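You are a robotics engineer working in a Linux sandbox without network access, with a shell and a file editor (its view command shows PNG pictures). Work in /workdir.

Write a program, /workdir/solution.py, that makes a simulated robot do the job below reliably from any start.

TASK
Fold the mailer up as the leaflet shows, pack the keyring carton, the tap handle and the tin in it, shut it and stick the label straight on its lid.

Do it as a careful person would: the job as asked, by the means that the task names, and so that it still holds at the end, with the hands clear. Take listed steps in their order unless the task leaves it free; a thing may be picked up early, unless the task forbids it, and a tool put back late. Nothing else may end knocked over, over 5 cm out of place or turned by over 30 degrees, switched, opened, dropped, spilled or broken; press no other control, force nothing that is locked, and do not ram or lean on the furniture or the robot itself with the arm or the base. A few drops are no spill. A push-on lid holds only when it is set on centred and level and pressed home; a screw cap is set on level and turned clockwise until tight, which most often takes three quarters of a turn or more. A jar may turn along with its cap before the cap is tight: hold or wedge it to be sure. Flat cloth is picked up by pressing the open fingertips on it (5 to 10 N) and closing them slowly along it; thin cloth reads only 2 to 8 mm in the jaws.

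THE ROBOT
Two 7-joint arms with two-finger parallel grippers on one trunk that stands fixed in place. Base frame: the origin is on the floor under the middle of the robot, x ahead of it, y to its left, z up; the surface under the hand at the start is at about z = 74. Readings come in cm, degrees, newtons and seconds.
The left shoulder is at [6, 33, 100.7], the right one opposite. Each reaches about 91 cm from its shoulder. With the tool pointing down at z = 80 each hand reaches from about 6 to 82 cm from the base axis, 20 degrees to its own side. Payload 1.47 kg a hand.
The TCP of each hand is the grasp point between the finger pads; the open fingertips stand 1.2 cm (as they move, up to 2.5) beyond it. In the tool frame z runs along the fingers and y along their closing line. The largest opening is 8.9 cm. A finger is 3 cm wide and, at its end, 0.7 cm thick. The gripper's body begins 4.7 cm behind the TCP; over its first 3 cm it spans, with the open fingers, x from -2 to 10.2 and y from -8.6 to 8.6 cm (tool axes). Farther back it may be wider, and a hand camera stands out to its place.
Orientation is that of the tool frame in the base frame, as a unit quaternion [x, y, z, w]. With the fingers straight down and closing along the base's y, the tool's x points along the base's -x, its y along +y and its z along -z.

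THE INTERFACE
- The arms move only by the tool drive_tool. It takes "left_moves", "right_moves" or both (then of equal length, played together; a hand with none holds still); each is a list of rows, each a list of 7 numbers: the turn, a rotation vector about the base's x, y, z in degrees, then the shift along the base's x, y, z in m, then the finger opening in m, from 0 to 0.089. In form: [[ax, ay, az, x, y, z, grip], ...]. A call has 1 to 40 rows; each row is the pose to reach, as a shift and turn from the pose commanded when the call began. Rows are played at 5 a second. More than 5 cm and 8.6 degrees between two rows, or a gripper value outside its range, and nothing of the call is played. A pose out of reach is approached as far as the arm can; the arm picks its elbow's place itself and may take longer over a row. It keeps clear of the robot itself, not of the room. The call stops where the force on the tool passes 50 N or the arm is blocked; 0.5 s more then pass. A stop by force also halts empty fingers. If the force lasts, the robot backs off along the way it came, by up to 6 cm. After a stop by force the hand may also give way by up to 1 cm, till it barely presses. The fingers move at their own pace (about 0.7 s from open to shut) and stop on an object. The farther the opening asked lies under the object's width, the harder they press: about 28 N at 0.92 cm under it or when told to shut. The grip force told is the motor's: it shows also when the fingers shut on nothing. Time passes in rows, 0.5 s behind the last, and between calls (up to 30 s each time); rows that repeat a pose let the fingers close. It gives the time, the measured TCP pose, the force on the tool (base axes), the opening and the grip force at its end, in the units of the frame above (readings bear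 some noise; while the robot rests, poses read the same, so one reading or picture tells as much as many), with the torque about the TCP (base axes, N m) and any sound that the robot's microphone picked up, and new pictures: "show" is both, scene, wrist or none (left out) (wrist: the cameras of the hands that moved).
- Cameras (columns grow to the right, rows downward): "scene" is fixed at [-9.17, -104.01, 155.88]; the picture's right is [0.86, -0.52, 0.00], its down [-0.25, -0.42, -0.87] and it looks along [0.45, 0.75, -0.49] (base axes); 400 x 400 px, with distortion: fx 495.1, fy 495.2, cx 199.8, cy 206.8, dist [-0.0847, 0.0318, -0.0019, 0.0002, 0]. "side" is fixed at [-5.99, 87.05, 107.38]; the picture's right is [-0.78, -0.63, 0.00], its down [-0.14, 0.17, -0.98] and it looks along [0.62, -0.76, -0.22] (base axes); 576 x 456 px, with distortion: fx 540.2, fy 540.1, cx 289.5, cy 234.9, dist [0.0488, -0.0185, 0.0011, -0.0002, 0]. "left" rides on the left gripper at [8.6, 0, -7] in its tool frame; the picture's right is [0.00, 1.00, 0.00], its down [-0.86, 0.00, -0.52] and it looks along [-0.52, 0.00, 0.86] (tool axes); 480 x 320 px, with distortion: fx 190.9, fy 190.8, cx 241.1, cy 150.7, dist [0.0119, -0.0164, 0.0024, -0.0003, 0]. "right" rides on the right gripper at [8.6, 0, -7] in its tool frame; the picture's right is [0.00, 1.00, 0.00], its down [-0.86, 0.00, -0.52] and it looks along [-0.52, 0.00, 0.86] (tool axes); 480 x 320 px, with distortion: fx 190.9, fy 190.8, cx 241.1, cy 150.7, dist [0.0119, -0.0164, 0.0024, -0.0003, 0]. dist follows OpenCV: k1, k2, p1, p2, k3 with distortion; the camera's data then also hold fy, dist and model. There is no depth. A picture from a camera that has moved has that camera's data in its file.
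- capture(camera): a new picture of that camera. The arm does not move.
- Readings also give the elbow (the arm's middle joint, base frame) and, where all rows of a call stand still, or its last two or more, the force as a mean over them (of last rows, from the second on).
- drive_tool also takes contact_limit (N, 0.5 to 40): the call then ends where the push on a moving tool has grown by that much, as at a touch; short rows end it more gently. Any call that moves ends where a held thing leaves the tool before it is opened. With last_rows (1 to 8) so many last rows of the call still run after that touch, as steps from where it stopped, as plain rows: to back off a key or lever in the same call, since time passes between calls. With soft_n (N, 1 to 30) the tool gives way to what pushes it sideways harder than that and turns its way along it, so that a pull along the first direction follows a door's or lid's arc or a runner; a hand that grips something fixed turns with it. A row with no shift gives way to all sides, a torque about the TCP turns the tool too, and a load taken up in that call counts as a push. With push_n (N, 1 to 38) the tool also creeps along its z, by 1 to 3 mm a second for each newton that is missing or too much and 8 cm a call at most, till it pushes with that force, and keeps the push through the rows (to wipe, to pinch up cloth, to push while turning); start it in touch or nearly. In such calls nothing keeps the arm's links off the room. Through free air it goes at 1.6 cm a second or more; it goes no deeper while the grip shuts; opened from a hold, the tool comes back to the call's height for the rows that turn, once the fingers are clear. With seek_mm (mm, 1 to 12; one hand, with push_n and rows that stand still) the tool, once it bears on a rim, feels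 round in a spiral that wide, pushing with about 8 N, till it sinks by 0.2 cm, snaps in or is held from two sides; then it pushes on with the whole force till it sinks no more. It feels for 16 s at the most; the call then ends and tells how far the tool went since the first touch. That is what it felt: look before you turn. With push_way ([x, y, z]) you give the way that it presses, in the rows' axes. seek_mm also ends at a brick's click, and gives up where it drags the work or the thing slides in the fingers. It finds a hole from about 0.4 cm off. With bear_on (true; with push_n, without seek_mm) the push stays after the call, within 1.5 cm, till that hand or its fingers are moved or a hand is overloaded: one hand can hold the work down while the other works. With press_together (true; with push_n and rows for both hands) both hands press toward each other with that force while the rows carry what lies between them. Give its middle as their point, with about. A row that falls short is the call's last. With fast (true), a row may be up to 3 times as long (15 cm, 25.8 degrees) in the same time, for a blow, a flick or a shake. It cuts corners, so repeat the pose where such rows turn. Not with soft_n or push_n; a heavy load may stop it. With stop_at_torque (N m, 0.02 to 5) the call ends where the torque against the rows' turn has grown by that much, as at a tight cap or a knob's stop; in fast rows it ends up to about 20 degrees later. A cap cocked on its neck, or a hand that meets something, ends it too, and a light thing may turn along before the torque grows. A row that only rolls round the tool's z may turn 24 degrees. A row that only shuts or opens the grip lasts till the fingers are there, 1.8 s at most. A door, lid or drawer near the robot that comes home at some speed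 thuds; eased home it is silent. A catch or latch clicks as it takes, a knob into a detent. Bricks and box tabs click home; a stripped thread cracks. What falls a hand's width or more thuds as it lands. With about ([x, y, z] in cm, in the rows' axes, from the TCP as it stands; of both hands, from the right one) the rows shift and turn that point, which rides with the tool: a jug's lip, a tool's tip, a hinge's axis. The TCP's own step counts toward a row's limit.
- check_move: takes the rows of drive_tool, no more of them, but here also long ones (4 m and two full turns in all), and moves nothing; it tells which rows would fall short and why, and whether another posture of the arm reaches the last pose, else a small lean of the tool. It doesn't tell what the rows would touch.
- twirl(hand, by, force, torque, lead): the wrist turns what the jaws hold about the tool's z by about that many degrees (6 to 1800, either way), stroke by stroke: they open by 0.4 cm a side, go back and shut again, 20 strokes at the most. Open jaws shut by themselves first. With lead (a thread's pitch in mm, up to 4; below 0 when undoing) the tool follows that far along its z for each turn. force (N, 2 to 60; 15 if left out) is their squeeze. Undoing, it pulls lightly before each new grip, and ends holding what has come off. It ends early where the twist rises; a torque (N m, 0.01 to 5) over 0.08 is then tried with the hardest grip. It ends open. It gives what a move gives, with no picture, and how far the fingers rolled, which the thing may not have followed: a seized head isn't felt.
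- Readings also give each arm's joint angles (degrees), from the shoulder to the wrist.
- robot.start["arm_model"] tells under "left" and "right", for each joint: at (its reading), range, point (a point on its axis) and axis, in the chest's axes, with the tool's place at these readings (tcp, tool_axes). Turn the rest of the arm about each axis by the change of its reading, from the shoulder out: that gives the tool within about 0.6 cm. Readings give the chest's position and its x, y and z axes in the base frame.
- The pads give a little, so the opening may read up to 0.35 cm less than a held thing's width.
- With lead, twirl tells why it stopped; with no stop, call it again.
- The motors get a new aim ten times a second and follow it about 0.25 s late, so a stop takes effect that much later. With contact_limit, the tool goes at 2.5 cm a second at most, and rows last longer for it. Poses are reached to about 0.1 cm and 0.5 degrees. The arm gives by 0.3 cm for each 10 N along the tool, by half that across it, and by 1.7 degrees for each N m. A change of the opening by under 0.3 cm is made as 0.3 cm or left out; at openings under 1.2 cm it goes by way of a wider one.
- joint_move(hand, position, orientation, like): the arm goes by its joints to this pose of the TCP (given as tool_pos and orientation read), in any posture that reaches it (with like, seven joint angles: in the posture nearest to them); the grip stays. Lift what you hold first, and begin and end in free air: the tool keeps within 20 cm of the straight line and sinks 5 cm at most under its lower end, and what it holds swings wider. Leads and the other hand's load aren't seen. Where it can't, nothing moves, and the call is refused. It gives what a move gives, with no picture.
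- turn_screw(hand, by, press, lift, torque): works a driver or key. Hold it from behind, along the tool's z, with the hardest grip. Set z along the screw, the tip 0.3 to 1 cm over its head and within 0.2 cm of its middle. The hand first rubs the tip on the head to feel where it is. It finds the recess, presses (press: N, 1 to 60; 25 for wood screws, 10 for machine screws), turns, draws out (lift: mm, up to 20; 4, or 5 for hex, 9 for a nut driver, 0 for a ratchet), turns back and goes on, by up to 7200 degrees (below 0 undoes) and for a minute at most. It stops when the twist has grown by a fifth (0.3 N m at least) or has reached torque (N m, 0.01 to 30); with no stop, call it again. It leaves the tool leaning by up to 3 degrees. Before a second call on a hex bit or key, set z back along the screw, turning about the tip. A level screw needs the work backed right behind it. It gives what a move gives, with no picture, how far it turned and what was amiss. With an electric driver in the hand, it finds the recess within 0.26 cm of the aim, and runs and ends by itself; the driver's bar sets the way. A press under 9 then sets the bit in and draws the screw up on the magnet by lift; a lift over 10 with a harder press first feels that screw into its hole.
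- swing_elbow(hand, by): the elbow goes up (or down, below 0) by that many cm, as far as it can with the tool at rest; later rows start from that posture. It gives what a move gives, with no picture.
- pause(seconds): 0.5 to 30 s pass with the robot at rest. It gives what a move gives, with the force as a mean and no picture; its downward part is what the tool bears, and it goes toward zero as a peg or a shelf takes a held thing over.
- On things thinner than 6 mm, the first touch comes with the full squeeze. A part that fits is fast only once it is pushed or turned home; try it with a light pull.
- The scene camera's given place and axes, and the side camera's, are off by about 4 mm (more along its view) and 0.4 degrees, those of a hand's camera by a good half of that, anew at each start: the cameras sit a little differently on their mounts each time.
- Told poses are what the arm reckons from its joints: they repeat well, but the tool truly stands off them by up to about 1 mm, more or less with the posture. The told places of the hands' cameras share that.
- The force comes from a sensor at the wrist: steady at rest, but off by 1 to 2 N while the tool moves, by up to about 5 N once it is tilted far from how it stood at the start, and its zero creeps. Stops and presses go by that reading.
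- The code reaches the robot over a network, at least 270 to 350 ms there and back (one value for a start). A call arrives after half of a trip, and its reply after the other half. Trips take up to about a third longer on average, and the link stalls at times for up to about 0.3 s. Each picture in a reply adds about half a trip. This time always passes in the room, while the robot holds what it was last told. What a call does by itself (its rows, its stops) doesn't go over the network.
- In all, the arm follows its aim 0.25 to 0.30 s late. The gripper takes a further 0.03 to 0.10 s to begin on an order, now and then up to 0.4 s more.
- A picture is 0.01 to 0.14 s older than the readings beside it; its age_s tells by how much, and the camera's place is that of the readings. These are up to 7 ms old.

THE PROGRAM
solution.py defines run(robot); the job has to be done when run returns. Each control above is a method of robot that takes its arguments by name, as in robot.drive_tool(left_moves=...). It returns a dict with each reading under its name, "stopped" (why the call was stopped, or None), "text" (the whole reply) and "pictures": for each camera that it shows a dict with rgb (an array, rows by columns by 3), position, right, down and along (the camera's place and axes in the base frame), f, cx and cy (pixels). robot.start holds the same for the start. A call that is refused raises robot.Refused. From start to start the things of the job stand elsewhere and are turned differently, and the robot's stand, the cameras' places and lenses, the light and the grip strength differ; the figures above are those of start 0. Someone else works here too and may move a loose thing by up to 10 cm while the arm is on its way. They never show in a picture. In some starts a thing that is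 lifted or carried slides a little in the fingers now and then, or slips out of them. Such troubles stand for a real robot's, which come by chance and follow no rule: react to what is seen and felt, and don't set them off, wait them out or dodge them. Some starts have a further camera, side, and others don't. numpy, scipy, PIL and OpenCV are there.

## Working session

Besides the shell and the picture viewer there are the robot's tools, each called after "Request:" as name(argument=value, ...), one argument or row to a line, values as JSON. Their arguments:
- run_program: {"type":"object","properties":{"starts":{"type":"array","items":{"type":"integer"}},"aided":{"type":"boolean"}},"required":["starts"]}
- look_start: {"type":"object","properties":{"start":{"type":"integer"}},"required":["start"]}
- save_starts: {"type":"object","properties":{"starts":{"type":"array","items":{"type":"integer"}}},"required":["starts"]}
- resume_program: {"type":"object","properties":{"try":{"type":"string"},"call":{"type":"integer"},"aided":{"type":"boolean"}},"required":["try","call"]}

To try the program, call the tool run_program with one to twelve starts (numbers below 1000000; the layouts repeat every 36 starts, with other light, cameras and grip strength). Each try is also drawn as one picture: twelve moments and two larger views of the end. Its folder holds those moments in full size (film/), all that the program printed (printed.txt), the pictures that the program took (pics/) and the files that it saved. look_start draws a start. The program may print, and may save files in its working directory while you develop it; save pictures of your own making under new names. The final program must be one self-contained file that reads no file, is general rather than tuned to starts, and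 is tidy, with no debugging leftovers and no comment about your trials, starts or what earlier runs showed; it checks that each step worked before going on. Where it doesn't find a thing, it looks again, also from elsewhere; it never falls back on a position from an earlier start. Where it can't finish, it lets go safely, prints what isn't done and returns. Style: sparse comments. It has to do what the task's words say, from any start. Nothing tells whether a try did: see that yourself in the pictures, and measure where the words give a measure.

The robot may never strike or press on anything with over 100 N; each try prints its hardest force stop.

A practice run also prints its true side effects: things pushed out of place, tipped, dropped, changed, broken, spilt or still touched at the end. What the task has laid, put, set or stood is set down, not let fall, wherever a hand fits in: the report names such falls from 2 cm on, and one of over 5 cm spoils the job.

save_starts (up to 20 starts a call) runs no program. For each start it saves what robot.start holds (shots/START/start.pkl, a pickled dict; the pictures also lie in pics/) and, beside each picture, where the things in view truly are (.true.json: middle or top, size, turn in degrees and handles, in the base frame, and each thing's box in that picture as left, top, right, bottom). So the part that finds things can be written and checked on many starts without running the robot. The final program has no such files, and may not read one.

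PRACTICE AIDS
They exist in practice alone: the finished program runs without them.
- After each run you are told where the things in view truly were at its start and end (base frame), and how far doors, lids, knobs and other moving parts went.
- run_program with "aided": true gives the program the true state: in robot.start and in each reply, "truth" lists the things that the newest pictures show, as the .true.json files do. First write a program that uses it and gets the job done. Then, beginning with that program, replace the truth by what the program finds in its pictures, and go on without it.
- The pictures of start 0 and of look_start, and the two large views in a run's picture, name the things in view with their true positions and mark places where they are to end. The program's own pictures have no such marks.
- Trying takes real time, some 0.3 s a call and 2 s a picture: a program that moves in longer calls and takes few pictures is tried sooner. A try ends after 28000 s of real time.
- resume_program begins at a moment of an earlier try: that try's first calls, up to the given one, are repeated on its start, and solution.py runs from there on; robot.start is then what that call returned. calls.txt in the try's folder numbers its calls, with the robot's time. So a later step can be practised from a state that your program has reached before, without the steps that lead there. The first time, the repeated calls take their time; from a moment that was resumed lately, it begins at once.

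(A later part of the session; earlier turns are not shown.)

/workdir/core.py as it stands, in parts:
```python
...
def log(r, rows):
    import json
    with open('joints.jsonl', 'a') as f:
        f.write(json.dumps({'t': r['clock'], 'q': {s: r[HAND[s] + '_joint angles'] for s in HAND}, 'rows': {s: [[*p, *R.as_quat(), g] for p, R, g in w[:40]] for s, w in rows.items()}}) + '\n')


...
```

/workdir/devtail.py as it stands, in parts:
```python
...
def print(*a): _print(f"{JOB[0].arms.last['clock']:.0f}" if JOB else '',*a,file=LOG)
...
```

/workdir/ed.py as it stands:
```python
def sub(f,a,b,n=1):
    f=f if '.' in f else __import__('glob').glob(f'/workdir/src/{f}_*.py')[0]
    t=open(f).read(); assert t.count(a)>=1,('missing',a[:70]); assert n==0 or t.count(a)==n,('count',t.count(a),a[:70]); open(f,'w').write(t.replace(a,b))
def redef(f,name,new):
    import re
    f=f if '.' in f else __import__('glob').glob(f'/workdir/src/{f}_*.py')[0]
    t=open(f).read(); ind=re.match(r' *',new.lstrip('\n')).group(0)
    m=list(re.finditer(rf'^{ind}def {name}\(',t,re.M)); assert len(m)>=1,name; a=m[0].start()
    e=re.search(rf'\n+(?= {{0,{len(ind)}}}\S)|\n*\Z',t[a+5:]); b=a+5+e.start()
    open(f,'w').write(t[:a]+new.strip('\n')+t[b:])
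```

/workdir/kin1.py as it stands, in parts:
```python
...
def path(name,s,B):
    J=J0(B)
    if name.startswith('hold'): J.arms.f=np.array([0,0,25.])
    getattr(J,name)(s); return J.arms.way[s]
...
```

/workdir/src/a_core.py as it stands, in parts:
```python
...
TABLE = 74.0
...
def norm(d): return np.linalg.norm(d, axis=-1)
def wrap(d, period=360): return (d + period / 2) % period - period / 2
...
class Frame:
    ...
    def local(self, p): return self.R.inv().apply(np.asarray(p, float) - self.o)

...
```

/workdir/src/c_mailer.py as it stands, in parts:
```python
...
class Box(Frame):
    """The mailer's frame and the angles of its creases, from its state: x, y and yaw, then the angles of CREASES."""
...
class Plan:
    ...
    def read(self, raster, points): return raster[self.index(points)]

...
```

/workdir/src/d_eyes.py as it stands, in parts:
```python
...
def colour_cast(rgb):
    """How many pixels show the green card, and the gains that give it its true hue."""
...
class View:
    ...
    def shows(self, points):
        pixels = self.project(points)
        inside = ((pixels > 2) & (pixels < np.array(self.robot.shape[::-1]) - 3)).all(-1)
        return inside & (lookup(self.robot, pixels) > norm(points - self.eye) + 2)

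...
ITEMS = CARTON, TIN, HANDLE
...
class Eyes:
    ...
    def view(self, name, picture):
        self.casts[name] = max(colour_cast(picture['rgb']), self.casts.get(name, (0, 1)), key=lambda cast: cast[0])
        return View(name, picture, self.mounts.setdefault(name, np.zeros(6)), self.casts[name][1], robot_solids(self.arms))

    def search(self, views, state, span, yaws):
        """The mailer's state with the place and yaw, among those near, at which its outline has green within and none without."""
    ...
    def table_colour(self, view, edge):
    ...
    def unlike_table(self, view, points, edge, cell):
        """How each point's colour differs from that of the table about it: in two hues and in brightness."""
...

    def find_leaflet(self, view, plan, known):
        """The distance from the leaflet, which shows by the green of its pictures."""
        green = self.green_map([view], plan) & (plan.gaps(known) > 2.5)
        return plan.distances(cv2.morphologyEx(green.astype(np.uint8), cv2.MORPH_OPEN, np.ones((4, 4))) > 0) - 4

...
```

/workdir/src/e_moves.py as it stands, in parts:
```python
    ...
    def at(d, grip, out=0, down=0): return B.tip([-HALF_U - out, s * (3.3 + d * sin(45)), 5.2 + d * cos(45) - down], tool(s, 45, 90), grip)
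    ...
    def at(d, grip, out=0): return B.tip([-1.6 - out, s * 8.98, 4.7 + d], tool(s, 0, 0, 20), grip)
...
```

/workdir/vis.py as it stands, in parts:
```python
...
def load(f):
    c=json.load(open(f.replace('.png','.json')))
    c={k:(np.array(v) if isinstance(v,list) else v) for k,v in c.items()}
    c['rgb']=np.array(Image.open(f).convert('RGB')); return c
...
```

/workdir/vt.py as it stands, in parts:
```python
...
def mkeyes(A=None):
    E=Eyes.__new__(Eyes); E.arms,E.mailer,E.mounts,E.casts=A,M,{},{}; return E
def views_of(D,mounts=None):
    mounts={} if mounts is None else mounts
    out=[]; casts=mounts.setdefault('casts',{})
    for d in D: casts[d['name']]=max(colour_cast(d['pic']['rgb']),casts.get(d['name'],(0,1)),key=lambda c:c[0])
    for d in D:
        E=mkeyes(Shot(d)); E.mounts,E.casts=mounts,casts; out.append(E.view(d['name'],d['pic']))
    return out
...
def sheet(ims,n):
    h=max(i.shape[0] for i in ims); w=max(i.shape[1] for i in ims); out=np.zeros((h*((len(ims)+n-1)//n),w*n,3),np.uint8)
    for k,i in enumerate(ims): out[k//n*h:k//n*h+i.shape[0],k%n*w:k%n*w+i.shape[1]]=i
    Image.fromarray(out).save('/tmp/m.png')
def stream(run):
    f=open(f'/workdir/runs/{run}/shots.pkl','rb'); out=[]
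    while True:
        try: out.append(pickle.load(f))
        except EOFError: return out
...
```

View /tmp/m.png

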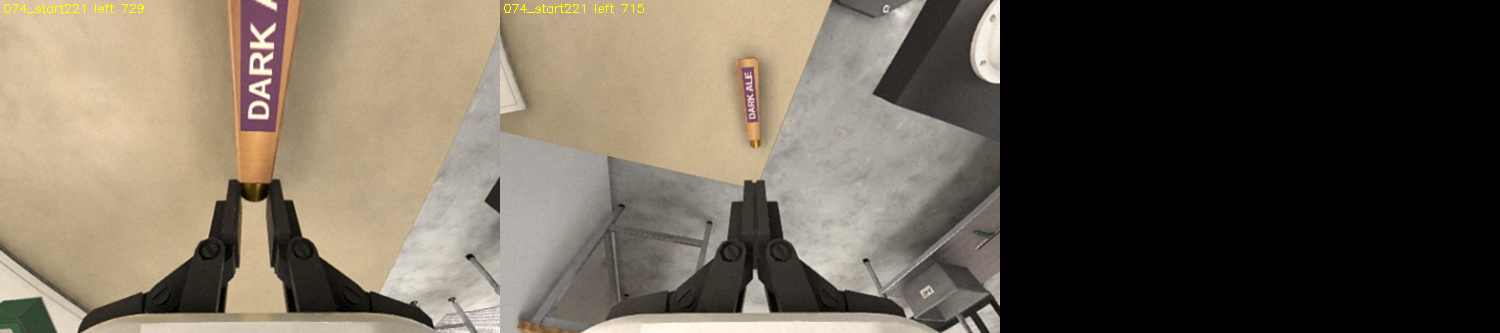

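```bash
cd /workdir; for it in keyring tin tap; do echo "== $it"; grep -hA1 -E "^[0-9]+ +pick_up" runs/06[5-9]_*/log.txt runs/070_*/log.txt runs/074_*/log.txt | grep "fit_item $it" | sed -E 's/.*@[^ ]+ (off )?//' | tr '\n' '|'; echo; done; cat t22.py | head -30; cat ed.py
```

```text
== keyring
0.1,-0.0,0 0.63|0.1,-0.0,-0 0.56|-0.1,0.0,0 0.79|0.1,-0.1,1 0.64|-0.0,-0.0,-1 0.89|0.1,-0.2,-0 0.61|-0.4,-0.3,0 0.86|0.2,-0.1,0 0.55|-0.2,0.2,1 0.90|-0.1,0.0,0 1.00|-0.2,-0.2,0 0.88|-0.1,-0.1,-0 0.88|-0.4,0.4,1 0.42|0.0,0.2,0 0.54|0.1,-0.2,1 0.62|-0.1,0.1,1 0.62|-0.2,0.2,1 0.97|-0.4,0.1,1 0.71|-0.1,-0.1,2 0.76|-0.3,0.1,-0 0.97|0.2,-0.1,-1 0.97|-0.2,-0.2,-1 0.56|-0.2,0.1,0 0.67|-0.3,-0.0,-0 0.34|-0.5,0.0,-1 0.81|-0.4,-0.0,1 0.36|-0.3,0.2,1 0.68|-0.3,0.2,1 0.78|-0.1,-0.0,1 0.77|-0.2,0.1,-0 0.87|0.1,-0.1,-0 0.62|0.4,-0.0,0 0.44|-0.2,-0.4,-1 0.95|0.1,-0.1,-1 0.68|-0.1,-0.1,0 1.00|-0.1,0.0,0 0.82|-0.3,0.1,1 0.32|-0.1,-0.2,-1 0.82|-0.4,0.2,0 0.53|-0.6,0.1,-0 0.68|-0.2,-0.2,-1 0.92|-0.3,0.1,0 0.59|-0.2,-0.2,-1 0.82|-0.4,-0.2,-1 0.76|-0.1,-0.1,0 0.51|-0.3,-0.0,1 0.68|0.1,0.0,1 0.97|-0.3,0.1,0 0.51|-0.3,0.1,-0 0.92|-0.2,-0.1,-0 0.92|-0.3,0.0,0 1.00|-0.3,0.1,-1 0.63|0.2,-0.1,0 0.56|0.2,-0.1,0 0.95|-0.1,0.2,1 0.93|
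== tin
0.3,-0.0,0 0.61|0.4,-0.1,0 0.82|-0.3,-0.1,0 0.41|0.1,-0.3,0 0.53|-0.3,-0.0,0 0.38|-0.2,-0.5,0 0.21|0.4,-0.2,0 0.91|0.0,0.3,0 0.24|-0.3,0.1,0 0.34|-0.4,-0.2,0 0.44|-0.2,-0.1,0 0.47|-0.0,0.0,0 0.41|-0.1,0.3,0 0.18|0.1,-0.3,0 0.55|-0.0,-0.1,0 0.22|0.2,0.2,0 0.61|-0.3,-0.1,0 0.19|0.9,0.3,0 0.09|-0.2,0.1,0 0.06|-0.5,-0.1,0 0.45|-0.1,0.4,0 0.36|0.7,-0.2,0 0.56|0.4,-0.5,0 0.15|-0.3,0.1,0 0.41|-0.5,0.1,0 0.38|0.1,-0.2,0 0.33|0.1,0.3,0 0.36|0.2,-0.1,0 0.60|0.6,-0.0,0 0.47|1.4,-0.1,0 0.32|0.2,-0.3,0 0.42|-0.3,-0.0,0 0.45|-0.3,-0.1,0 0.31|0.6,-0.5,0 0.09|0.0,0.0,0 0.19|0.1,0.0,0 0.31|0.1,0.8,0 0.12|0.1,0.1,0 0.34|1.4,0.1,0 0.36|-0.1,-0.2,0 0.35|0.1,-0.5,0 0.15|0.0,-0.1,0 0.47|-0.2,0.1,0 0.26|0.0,-0.0,0 0.45|-0.4,0.2,0 0.41|1.2,-0.3,0 0.44|0.0,-0.3,0 0.34|-0.2,0.1,0 0.47|-0.2,0.3,0 0.41|0.2,-0.0,0 0.48|0.1,-0.0,0 0.48|-0.1,0.1,0 0.48|
== tap
0.1,0.1,-0 0.78|0.0,0.1,-1 0.67|-0.0,0.2,1 0.83|0.1,0.1,1 0.86|-0.0,0.1,-0 0.33|0.2,-0.1,-2 0.79|0.4,0.2,-0 0.77|-0.3,-0.1,1 0.79|0.0,0.0,0 0.21|0.2,0.1,-1 0.85|0.1,0.1,-1 0.83|-0.1,-0.0,1 0.80|-0.0,0.1,-1 0.82|0.2,0.2,-0 0.79|0.1,0.1,-1 0.82|-0.1,0.0,-1 0.24|-0.1,-0.2,-0 0.28|0.1,0.1,1 0.72|-0.1,-0.0,-1 0.31|-0.1,-0.1,1 0.78|-0.1,-0.0,0 0.77|-0.1,-0.0,1 0.74|-0.1,-0.2,1 0.83|-0.2,-0.1,1 0.85|0.0,-0.0,-1 0.83|0.4,0.2,-1 0.79|-0.0,-0.0,-0 0.22|-0.1,-0.1,-0 0.85|-0.2,0.3,0 0.82|0.2,0.1,-1 0.43|-0.0,0.2,-0 0.33|0.0,-0.1,-0 0.48|-0.2,0.1,1 0.83|0.2,0.0,-1 0.71|0.1,0.1,-0 0.30|0.2,-0.2,-1 0.72|-0.1,-0.3,-0 0.31|0.3,-0.0,-1 0.82|-0.1,-0.2,1 0.75|0.2,-0.1,-1 0.84|0.0,-0.0,1 0.79|-0.2,0.2,2 0.85|0.2,-0.1,-2 0.77|1.1,6.8,1 0.30|-0.0,0.0,0 0.32|-0.1,-0.1,1 0.64|0.3,0.0,-0 0.30|0.0,-0.2,-1 0.78|-0.2,-0.1,1 0.49|0.0,0.2,0 0.86|-0.0,0.3,1 0.84|-0.2,0.2,-0 0.30|
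from vt import *
for run in sys.argv[1:]:
    last=None; print(run)
    for d in stream(run):
        if isinstance(d,dict) and d['state'] is not None and 'tap handle' in d['truth']:
            B=Box(d['state']); t=d['truth']['tap handle']; p=B.local(t['centre'])
            if abs(p[1])<9 and abs(p[0])<6:
                cur=np.r_[p,wrap(t['yaw']-B.yaw-90,180)/10,t.get('tilt',0)/10]
                if last is None or np.abs(cur-last).max()>0.35:
                    print(' ',round(d['clock']),d['tag'],'handle',p.round(1),round(wrap(t['yaw']-B.yaw-90,360)),t.get('tilt'),*[f"{n} {B.local(d['truth'][n]['centre']).round(1)}" for n in('tin','keyring carton') if n in d['truth']]); last=cur
def sub(f,a,b,n=1):
    f=f if '.' in f else __import__('glob').glob(f'/workdir/src/{f}_*.py')[0]
    t=open(f).read(); assert t.count(a)>=1,('missing',a[:70]); assert n==0 or t.count(a)==n,('count',t.count(a),a[:70]); open(f,'w').write(t.replace(a,b))
def redef(f,name,new):
    import re
    f=f if '.' in f else __import__('glob').glob(f'/workdir/src/{f}_*.py')[0]
    t=open(f).read(); ind=re.match(r' *',new.lstrip('\n')).group(0)
    m=list(re.finditer(rf'^{ind}def {name}\(',t,re.M)); assert len(m)>=1,name; a=m[0].start()
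    e=re.search(rf'\n+(?= {{0,{len(ind)}}}\S)|\n*\Z',t[a+5:]); b=a+5+e.start()
    open(f,'w').write(t[:a]+new.strip('\n')+t[b:])
```

```bash
cd /workdir; cat vt.py; cat t18.py | head -50
```

```text
import sys,pickle,time,json,glob
sys.path.insert(0,'/workdir/src')
from d_eyes import *
from b_arms import *
from PIL import Image
np.set_printoptions(precision=2,suppress=True,linewidth=170)
ST0=pickle.load(open('/workdir/shots/0/start.pkl','rb'))
class Shot(Arms):
    def __init__(A,d):
        A.d=d; A.chains={s:Chain(s,ST0['arm_model'][HAND[s]],ST0['chest position']) for s in HAND}
    def pose(A,s): return A.d['pose'][s][0],Rot.from_quat(A.d['pose'][s][1])
    def opening(A,s): return A.d['pose'][s][2]
    def joints(A,s): return np.reshape(A.d['q'][s],(1,7))
def mkeyes(A=None):
    E=Eyes.__new__(Eyes); E.arms,E.mailer,E.mounts,E.casts=A,M,{},{}; return E
def views_of(D,mounts=None):
    mounts={} if mounts is None else mounts
    out=[]; casts=mounts.setdefault('casts',{})
    for d in D: casts[d['name']]=max(colour_cast(d['pic']['rgb']),casts.get(d['name'],(0,1)),key=lambda c:c[0])
    for d in D:
        E=mkeyes(Shot(d)); E.mounts,E.casts=mounts,casts; out.append(E.view(d['name'],d['pic']))
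    return out
def start_shots(s):
    r=pickle.load(open(f'/workdir/shots/{s}/start.pkl','rb'))
    return [dict(name=n,pic=p,q={s:r[h+'_joint angles'] for s,h in HAND.items()},pose={s:(np.array(r[h+'_tool_pos']),r[h+'_orientation'],r[h+'_opening']) for s,h in HAND.items()}) for n,p in r['pictures'].items()]
M=Mailer()
def draw(v,state=None,z=2,crop=None):
    im=np.clip(v.rgb,0,255).astype(np.uint8); im[v.robot<900]=im[v.robot<900]*0.7+[60,0,0]
    im=cv2.resize(im,None,fx=z,fy=z,interpolation=cv2.INTER_CUBIC)
    if state is not None:
        P=M.edges(state,v.eye)[0]; o,c=M.telling(state,v.eye); k=v.shows(P); px=(v.project(P)+0.5)*z-0.5
        for m,col in ((o&k,(255,0,255)),(c&k,(255,255,0))):
            for p in px[m]: cv2.circle(im,tuple(np.round(p*4).astype(int)),4,col,-1,shift=2)
    return im
def sheet(ims,n):
    h=max(i.shape[0] for i in ims); w=max(i.shape[1] for i in ims); out=np.zeros((h*((len(ims)+n-1)//n),w*n,3),np.uint8)
    for k,i in enumerate(ims): out[k//n*h:k//n*h+i.shape[0],k%n*w:k%n*w+i.shape[1]]=i
    Image.fromarray(out).save('/tmp/m.png')
def stream(run):
    f=open(f'/workdir/runs/{run}/shots.pkl','rb'); out=[]
    while True:
        try: out.append(pickle.load(f))
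        except EOFError: return out
def looks(run):
    out,D=[],[]
    for d in stream(run):
        if isinstance(d,dict): D.append(d)
        else: out.append((D,*d[1:])); D=[]
    return out
def zoom(v,centre,size=22,px=320,state=None):
    c=v.project(np.array([centre],float))[0]; r=size*v.focal[0]/max(((centre-v.eye)@v.axes[2]),5); z=px/(2*r)
    A=np.array([[z,0,px/2-z*c[0]],[0,z,px/2-z*c[1]]]); im=cv2.warpAffine(np.clip(v.rgb*1.25,0,255).astype(np.uint8),A,(px,px),flags=cv2.INTER_CUBIC)
    if state is not None:
        P=M.edges(state,v.eye)[0]; o,k=M.telling(state,v.eye); s=v.shows(P); p=v.project(P)*z+A[:,2]
        for m,col in ((o&s,(255,0,255)),(k&s,(255,255,0))):
            for q in p[m]: cv2.circle(im,tuple(np.round(q*4).astype(int)),3,col,-1,shift=2)
    return im
def text(im,t): cv2.putText(im,t,(3,12),0,0.4,(255,255,0),1); return im
"""bench of find_item: true score and best false score"""
from t17 import *
import lay
def cases():
    out=[]
    for run in sorted(os.path.basename(p) for p in glob.glob('/workdir/runs/06[05]_start*')):
        try: edge=edge_of(run)
        except Exception: continue
        D=[d for d in stream(run) if isinstance(d,dict) and d['name'] in ('left','right')]
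        S=[d for d in D if 'survey' in d['tag']]; L=[d for d in D if 'lookouts' in d['tag'] and d['name']=='left']
        st=next(d['state'] for d in D if d['state'] is not None)
        for d in [S[0],S[2]]+L[:8]:
            out.append((run,edge,d,st if d['state'] is None else d['state']))
    return out
if not os.path.exists('/tmp/cases.pkl'): pickle.dump(cases(),open('/tmp/cases.pkl','wb'))
C=pickle.load(open('/tmp/cases.pkl','rb'))
def one(c):
    run,edge,d,st=c; v=views_of([d])[0]; out=[]
    for item in ITEMS:
        t=d['truth'].get(item.name)
        if not t: continue
        p=np.array(t['centre'])
        if norm(p[:2]-st[:2])<11 or not v.shows(p+np.array([[3,3,0],[-3,3,0],[3,-3,0],[-3,-3,0]])).all(): continue
        far='survey' in d['tag']
        plan=Plan((edge,-65),(55,130),0.4) if far else around(p,15,0.25)
        if not far and norm(v.eye[:2]-p[:2])>22: continue
        sc,F=E_.find_item(item,v,plan,edge,st,Frame((50,-90),0)); ok=norm(F.o[:2]-p[:2])<1.6
        G,found=E_.fit_item(item,v,F)
        out.append((item.name,far,ok,sc,found,run,int(d['clock']),norm(G.o[:2]-p[:2]),abs(wrap(G.yaw-t['yaw'],item.period or 1))))
    return out
if __name__=='__main__':
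    from multiprocessing import Pool
    cv2.setNumThreads(1)
    R=sum(Pool(2).map(one,C),[])
    for item in ITEMS:
        for far in (1,0):
            r=[x for x in R if x[0]==item.name and x[1]==far]; g=[x for x in r if x[2]]
            print(item.name,'far' if far else 'near',len(r),'score',np.percentile([x[3] for x in g],[0,5,25,50]),'found',np.percentile([x[4] for x in g],[0,5,50]),'err',np.percentile([x[7] for x in g],[50,100]),np.percentile([x[8] for x in g],[50,100]),'wrong',[(x[5][2:],x[6],round(x[3],2)) for x in r if not x[2]])
```

```bash
cd /workdir; cat > t31.py <<'E'
"""bench of the in-hand check"""
from vt import *
import os,re
def cases():
    out=[]
    for run in sorted(os.path.basename(p) for p in glob.glob('/workdir/runs/06[5-9]_start*')+glob.glob('/workdir/runs/07*_start*')):
        try: S=stream(run); edge=float(re.search(r'edge ([\d.]+)',open(f'/workdir/runs/{run}/log.txt').read()).group(1))
        except Exception: continue
        casts={}
        for d in S:
            if not isinstance(d,dict) or d['name']!='left': continue
            casts['left']=max(colour_cast(d['pic']['rgb']),casts.get('left',(0,1)),key=lambda c:c[0])
            if 'slid' in d['tag']:
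                p=d['pose'][1][0]
                got=[(norm(np.array(d['truth'][i.name]['centre'])-p),k) for k,i in enumerate(ITEMS) if i.name in d['truth'] and d['truth'][i.name]['centre'][2]>76.3 and norm(np.array(d['truth'][i.name]['centre'])-p)<9]
                if got: out.append((run,edge,d,min(got)[1],dict(casts)))
    return out
if not os.path.exists('/tmp/held.pkl'): pickle.dump(cases(),open('/tmp/held.pkl','wb'))
C=pickle.load(open('/tmp/held.pkl','rb'))
def setup(c):
    run,edge,d,k,casts=c; item=ITEMS[k]; v=views_of([d],{'casts':dict(casts)})[0]; B=Box(d['state']); t=d['truth'][item.name]
    yaw=B.yaw+item.turn; yaw+=180*(item.period==360 and abs(wrap(t['yaw']-yaw))>90)
    return item,v,Frame(B.at([0,28,0]),yaw,TABLE+2.5),np.array(t['centre']),edge
if __name__=='__main__':
    print(len(C)); ims=[]
    for k in range(3):
        for c in [c for c in C if c[3]==k][::7][:8]:
            item,v,F,p,edge=setup(c); ims.append(np.clip(v.rgb,0,255).astype(np.uint8)[:,140:340])
    sheet(ims,8)
E
python3 t31.py
```

```text
159
```

View /tmp/m.png

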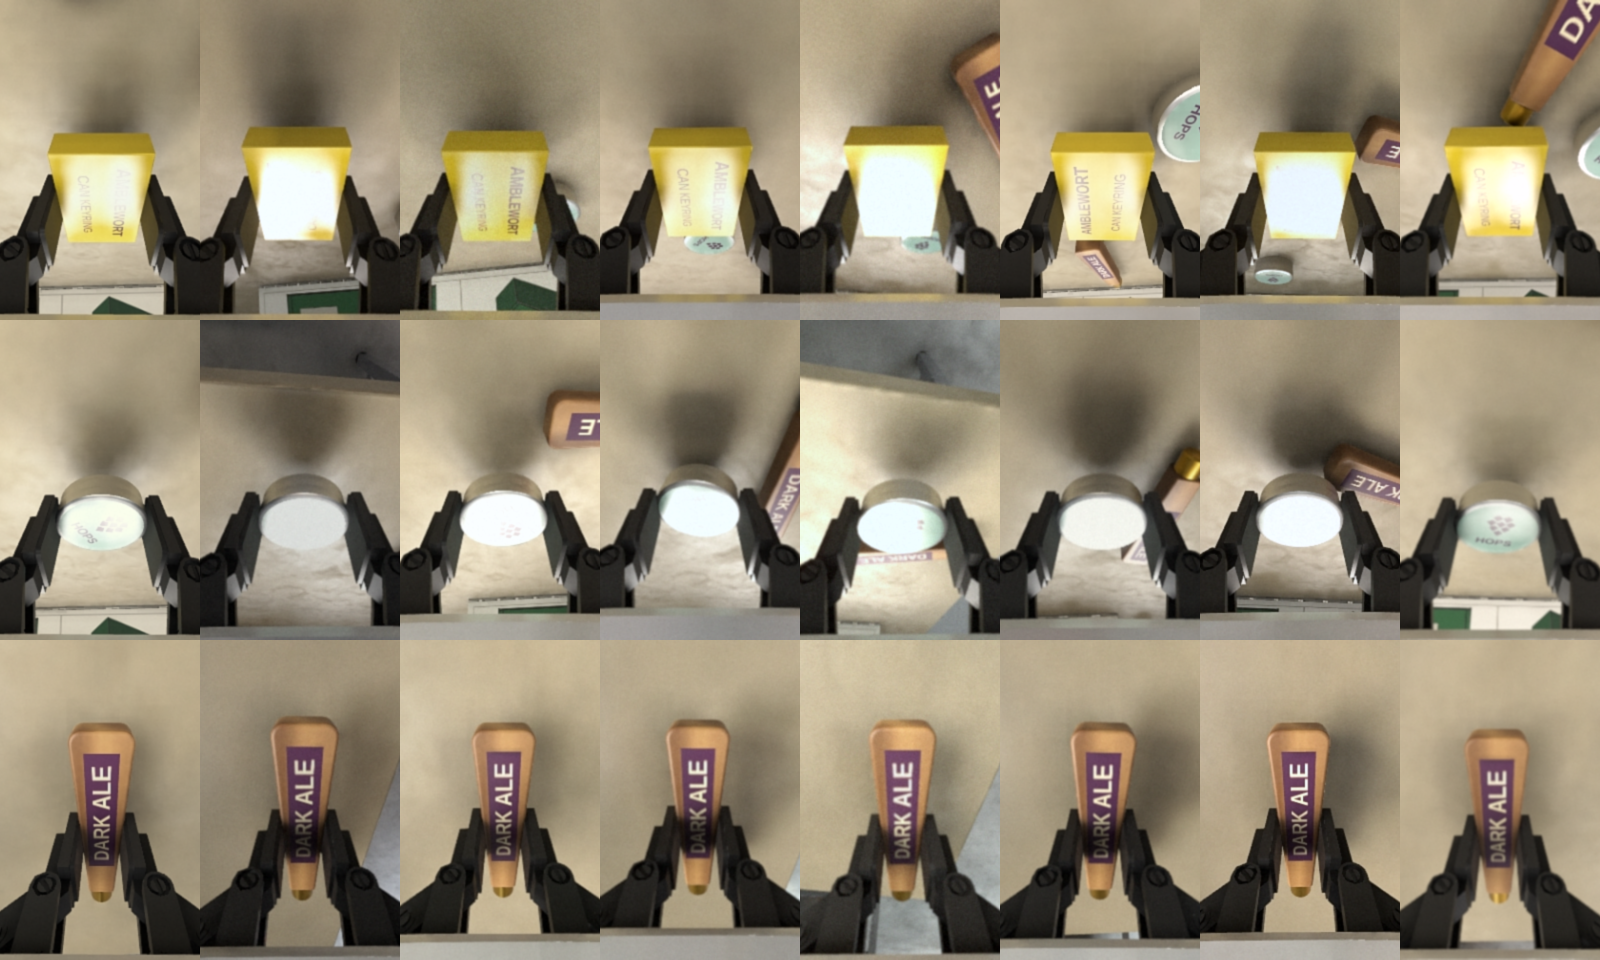

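```bash
cd /workdir; python3 - <<'E'
from ed import *
sub('d','''    def find_leaflet(''','''    def held_off(self, item, view, frame, edge):
        """How far the held item lies off the frame, along its length, as it shows between the fingers."""
        length, along, shifts = np.ptp(item.outline, axis=0)[0], np.arange(-16, 16, 0.2), np.arange(-8, 8.1, 0.2)
        points = frame.at([(u, v, item.thick) for u in along for v in (-0.4, 0, 0.4)]).reshape(-1, 3, 3)
        off, shown = self.unlike_table(view, points, edge, 0.2)
        odd = np.clip(np.maximum(norm(off[..., :2] * [1.5, 1]) / 0.15, off[..., 2] / 0.25) - 0.5, 0, 1)
        votes, beyond = ((odd - 0.5) * shown).mean(1), np.abs(along - shifts[:, None]) - length / 2
        return shifts[((beyond < 0) @ votes - ((beyond > 0.3) & (beyond < 2.5)) @ votes).argmax()]

    def find_leaflet(''')
E
cat > t32.py <<'E'
from t31 import *
E_=mkeyes()
R={k:[] for k in range(3)}
for c in C:
    item,v,F,p,edge=setup(c); R[c[3]].append((E_.held_off(item,v,F,edge),F.local(p)[0],c[0]))
for k in R:
    e=np.array([a-b for a,b,_ in R[k]]); print(ITEMS[k].name,len(e),np.percentile(e,[0,5,25,50,75,95,100]),[(round(a,1),round(b,1),r) for a,b,r in R[k] if abs(a-b)>1.1 or abs(b)>1])
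E
python3 t32.py
```

```text
keyring carton 55 [-3.24 -1.35 -1.11 -0.95 -0.82 -0.36  6.47] [(np.float64(-1.4), np.float64(-0.2), '065_start12'), (np.float64(-0.8), np.float64(0.3), '065_start2'), (np.float64(-0.6), np.float64(0.6), '065_start4'), (np.float64(-1.2), np.float64(0.2), '065_start6'), (np.float64(6.6), np.float64(0.1), '068_start13'), (np.float64(-1.0), np.float64(0.2), '068_start17'), (np.float64(-0.8), np.float64(0.3), '068_start22'), (np.float64(-1.2), np.float64(0.1), '069_start14'), (np.float64(-1.2), np.float64(0.3), '069_start27'), (np.float64(-1.4), np.float64(-0.1), '069_start29'), (np.float64(-3.2), np.float64(0.0), '069_start34'), (np.float64(-1.0), np.float64(0.1), '070_start181'), (np.float64(-1.4), np.float64(-0.3), '070_start197'), (np.float64(-1.2), np.float64(0.0), '074_start194'), (np.float64(-1.2), np.float64(0.1), '074_start224'), (np.float64(-1.0), np.float64(0.2), '074_start229')]
tin 52 [-1.17 -0.7  -0.34 -0.15  0.09  0.33  0.37] [(np.float64(-1.2), np.float64(-0.0), '070_start189')]
tap handle 52 [-0.55 -0.45 -0.15  0.26  0.41  0.53  0.6 ] [(np.float64(7.4), np.float64(7.1), '074_start221')]
```

```bash
cd /workdir; cat > /tmp/x.py <<'E'
import sys; sys.path.insert(0,'/workdir')
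from t31 import *
E_=mkeyes(); ims=[]
for c in C:
    if c[3]==0 and c[0] in ('068_start13','069_start34') or c[3]==1 and c[0]=='070_start189':
        item,v,F,p,edge=setup(c); ims.append(np.clip(v.rgb,0,255).astype(np.uint8)); print(np.exp(E_.table_colour(v,edge))-10)
sheet(ims,3)
E
python3 /tmp/x.py
```

```text
[222.93 204.99 170.59]
[205.39 190.25 158.36]
[182.88 168.19 141.01]
```

View /tmp/m.png

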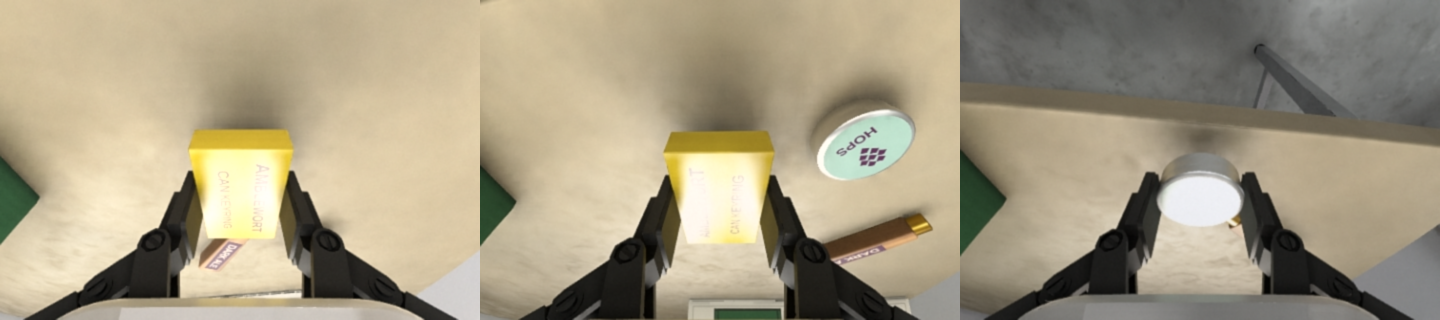

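```bash
cd /workdir; python3 - <<'E'
from ed import *
redef('d','held_off','''    def held_off(self, item, view, frame, edge):
        """How far the held item lies off the frame, along its length, as it shows between the fingers."""
        length, along, shifts = np.ptp(item.outline, axis=0)[0], np.arange(-16, 16, 0.2), np.arange(-8, 8.1, 0.2)
        points = frame.at([(u, v * item.width, 0.6 * item.thick) for u in along for v in (-0.35, -0.15, 0.15, 0.35)]).reshape(-1, 4, 3)
        off, shown = self.unlike_table(view, points, edge, 0.2)
        odd = np.clip(np.maximum(norm(off[..., :2] * [1.5, 1]) / 0.15, off[..., 2] / 0.25) - 0.5, 0, 1)
        votes, beyond = ((odd - 0.3) * shown).mean(1), np.abs(along - shifts[:, None]) - length / 2
        return shifts[((beyond < 0) @ votes - ((beyond > 0.3) & (beyond < 2.5)) @ votes - 0.3 * np.abs(shifts)).argmax()]
''')
E
python3 t32.py | sed 's/np.float64//g'
```

```text
keyring carton 55 [-3.33 -1.9  -0.63 -0.48 -0.18  1.39  7.09] [((1.8), (0.2), '065_start15'), ((-1.6), (0.2), '065_start8'), ((-2.4), (0.1), '068_start13'), ((1.4), (0.1), '068_start2'), ((-1.4), (0.1), '069_start14'), ((-2.0), (0.0), '069_start34'), ((7.2), (0.1), '070_start181'), ((-3.6), (-0.3), '074_start227'), ((1.8), (-0.1), '074_start231')]
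tin 52 [0.17 0.32 0.67 0.96 1.31 1.75 1.77] [((1.2), (-0.1), '065_start10'), ((2.0), (0.3), '065_start11'), ((1.2), (-0.1), '065_start15'), ((1.4), (-0.0), '065_start19'), ((1.6), (-0.2), '065_start5'), ((1.8), (0.1), '065_start6'), ((1.8), (0.3), '068_start21'), ((1.2), (-0.1), '069_start26'), ((1.6), (0.0), '069_start28'), ((1.0), (-0.2), '069_start32'), ((1.6), (0.0), '069_start33'), ((1.4), (0.2), '069_start34'), ((1.6), (0.1), '069_start35'), ((1.2), (-0.1), '069_start9'), ((1.0), (-0.3), '070_start197'), ((1.4), (-0.2), '070_start209'), ((1.2), (0.0), '070_start215'), ((1.4), (0.1), '074_start228'), ((1.6), (0.1), '074_start229'), ((1.4), (0.1), '074_start231'), ((2.0), (0.3), '074_start235')]
tap handle 52 [-0.53 -0.18 -0.06  0.04  0.14  0.24  0.33] [((6.6), (7.1), '074_start221')]
```

```bash
cd /workdir; python3 - <<'E'
from ed import *
redef('d','held_off','''    def held_off(self, item, view, frame, edge):
        """How far along the frame's u the held item's near end lies off its place, and how clearly it shows."""
        toward, shifts = np.sign(frame.local(view.eye)[0]), np.arange(-3.5, 3.55, 0.1)
        points = frame.at([(toward * (np.max(item.outline) + u), v, 0.2) for u in shifts for v in (-0.5, 0, 0.5)]).reshape(-1, 3, 3)
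        hue = np.clip(self.unlike_table(view, points, edge, 0.1)[0] @ item.hue, 0, 1).mean(1)
        fall = np.convolve(hue, np.r_[np.full(8, -1), 0, np.full(8, 1)] / 8, 'valid')
        return toward * shifts[8 + fall.argmax()], fall.max()
''')
E
cat > t32.py <<'E'
from t31 import *
E_=mkeyes()
R={k:[] for k in (0,2)}
for c in C:
    if c[3]==1: continue
    item,v,F,p,edge=setup(c); R[c[3]].append((*E_.held_off(item,v,F,edge),F.local(p)[0],c[0],[E_.held_off(item,v,Frame(F.at([d,0,0]),F.yaw,F.o[2]),edge) for d in (-6,-5,-4,-3,-2,2,3,4,5,6)]))
for k in R:
    e=np.array([r[0]-r[2] for r in R[k]]); print(ITEMS[k].name,len(e),np.percentile(e,[0,5,25,50,75,95,100]),np.percentile([r[1] for r in R[k]],[0,3,10,50]),[(round(a,1),round(f,2),round(b,1),r) for a,f,b,r,_ in R[k] if abs(a-b)>.7 or abs(b)>1 or f<.5])
    print(' false accepts',[sum(abs(r[4][j][0])<1.5 and r[4][j][1]>.4 for r in R[k]) for j in range(10)])
E
python3 t32.py | sed 's/np.float64//g;s/np.int64//g'
```

```text
keyring carton 55 [-0.51 -0.45 -0.35 -0.18 -0.04  0.12  0.19] [0.78 0.99 1.   1.  ] []
 false accepts [(0), (0), (0), (0), (5), (0), (0), (0), (0), (1)]
tap handle 52 [-8.53 -0.22 -0.1   0.04  0.13  0.29  0.34] [0.41 0.79 0.81 0.97] [((-1.4), (0.41), (7.1), '074_start221')]
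 false accepts [(7), (6), (16), (4), (1), (1), (1), (1), (0), (0)]
```

```bash
cd /workdir; sed -i 's/>.4 for r/>.6 for r/' t32.py; cat >> t32.py <<'E'
print('ferrule near:',[(c[0],np.round(E_.held_off(*setup(c)[:3],c[1]),2)) for c in C if c[3]==2 and setup(c)[2].local(setup(c)[1].eye)[0]<0])
E
python3 t32.py | sed 's/np.float64//g;s/np.int64//g;s/array//g'
```

```text
keyring carton 55 [-0.51 -0.45 -0.35 -0.18 -0.04  0.12  0.19] [0.78 0.99 1.   1.  ] []
 false accepts [(0), (0), (0), (0), (5), (0), (0), (0), (0), (0)]
tap handle 52 [-8.53 -0.22 -0.1   0.04  0.13  0.29  0.34] [0.41 0.79 0.81 0.97] [((-1.4), (0.41), (7.1), '074_start221')]
 false accepts [(0), (1), (4), (3), (0), (1), (1), (1), (0), (0)]
ferrule near: [('065_start11', ([-0.2 ,  0.82])), ('065_start19', ([0.1 , 0.83])), ('065_start8', ([-0.  ,  0.81])), ('068_start21', ([-0.1 ,  0.84])), ('068_start22', ([-0.2 ,  0.79])), ('068_start25', ([-0.3 ,  0.78])), ('069_start33', ([-0.2 ,  0.79])), ('069_start7', ([-0.  ,  0.86])), ('069_start9', ([0.2 , 0.88])), ('070_start180', ([0.1 , 0.83])), ('070_start189', ([0.1 , 0.82])), ('070_start204', ([-0.1 ,  0.81])), ('074_start224', ([0.4 , 0.93])), ('074_start227', ([0.4 , 0.84])), ('074_start235', ([-0.2 ,  0.94]))]
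```

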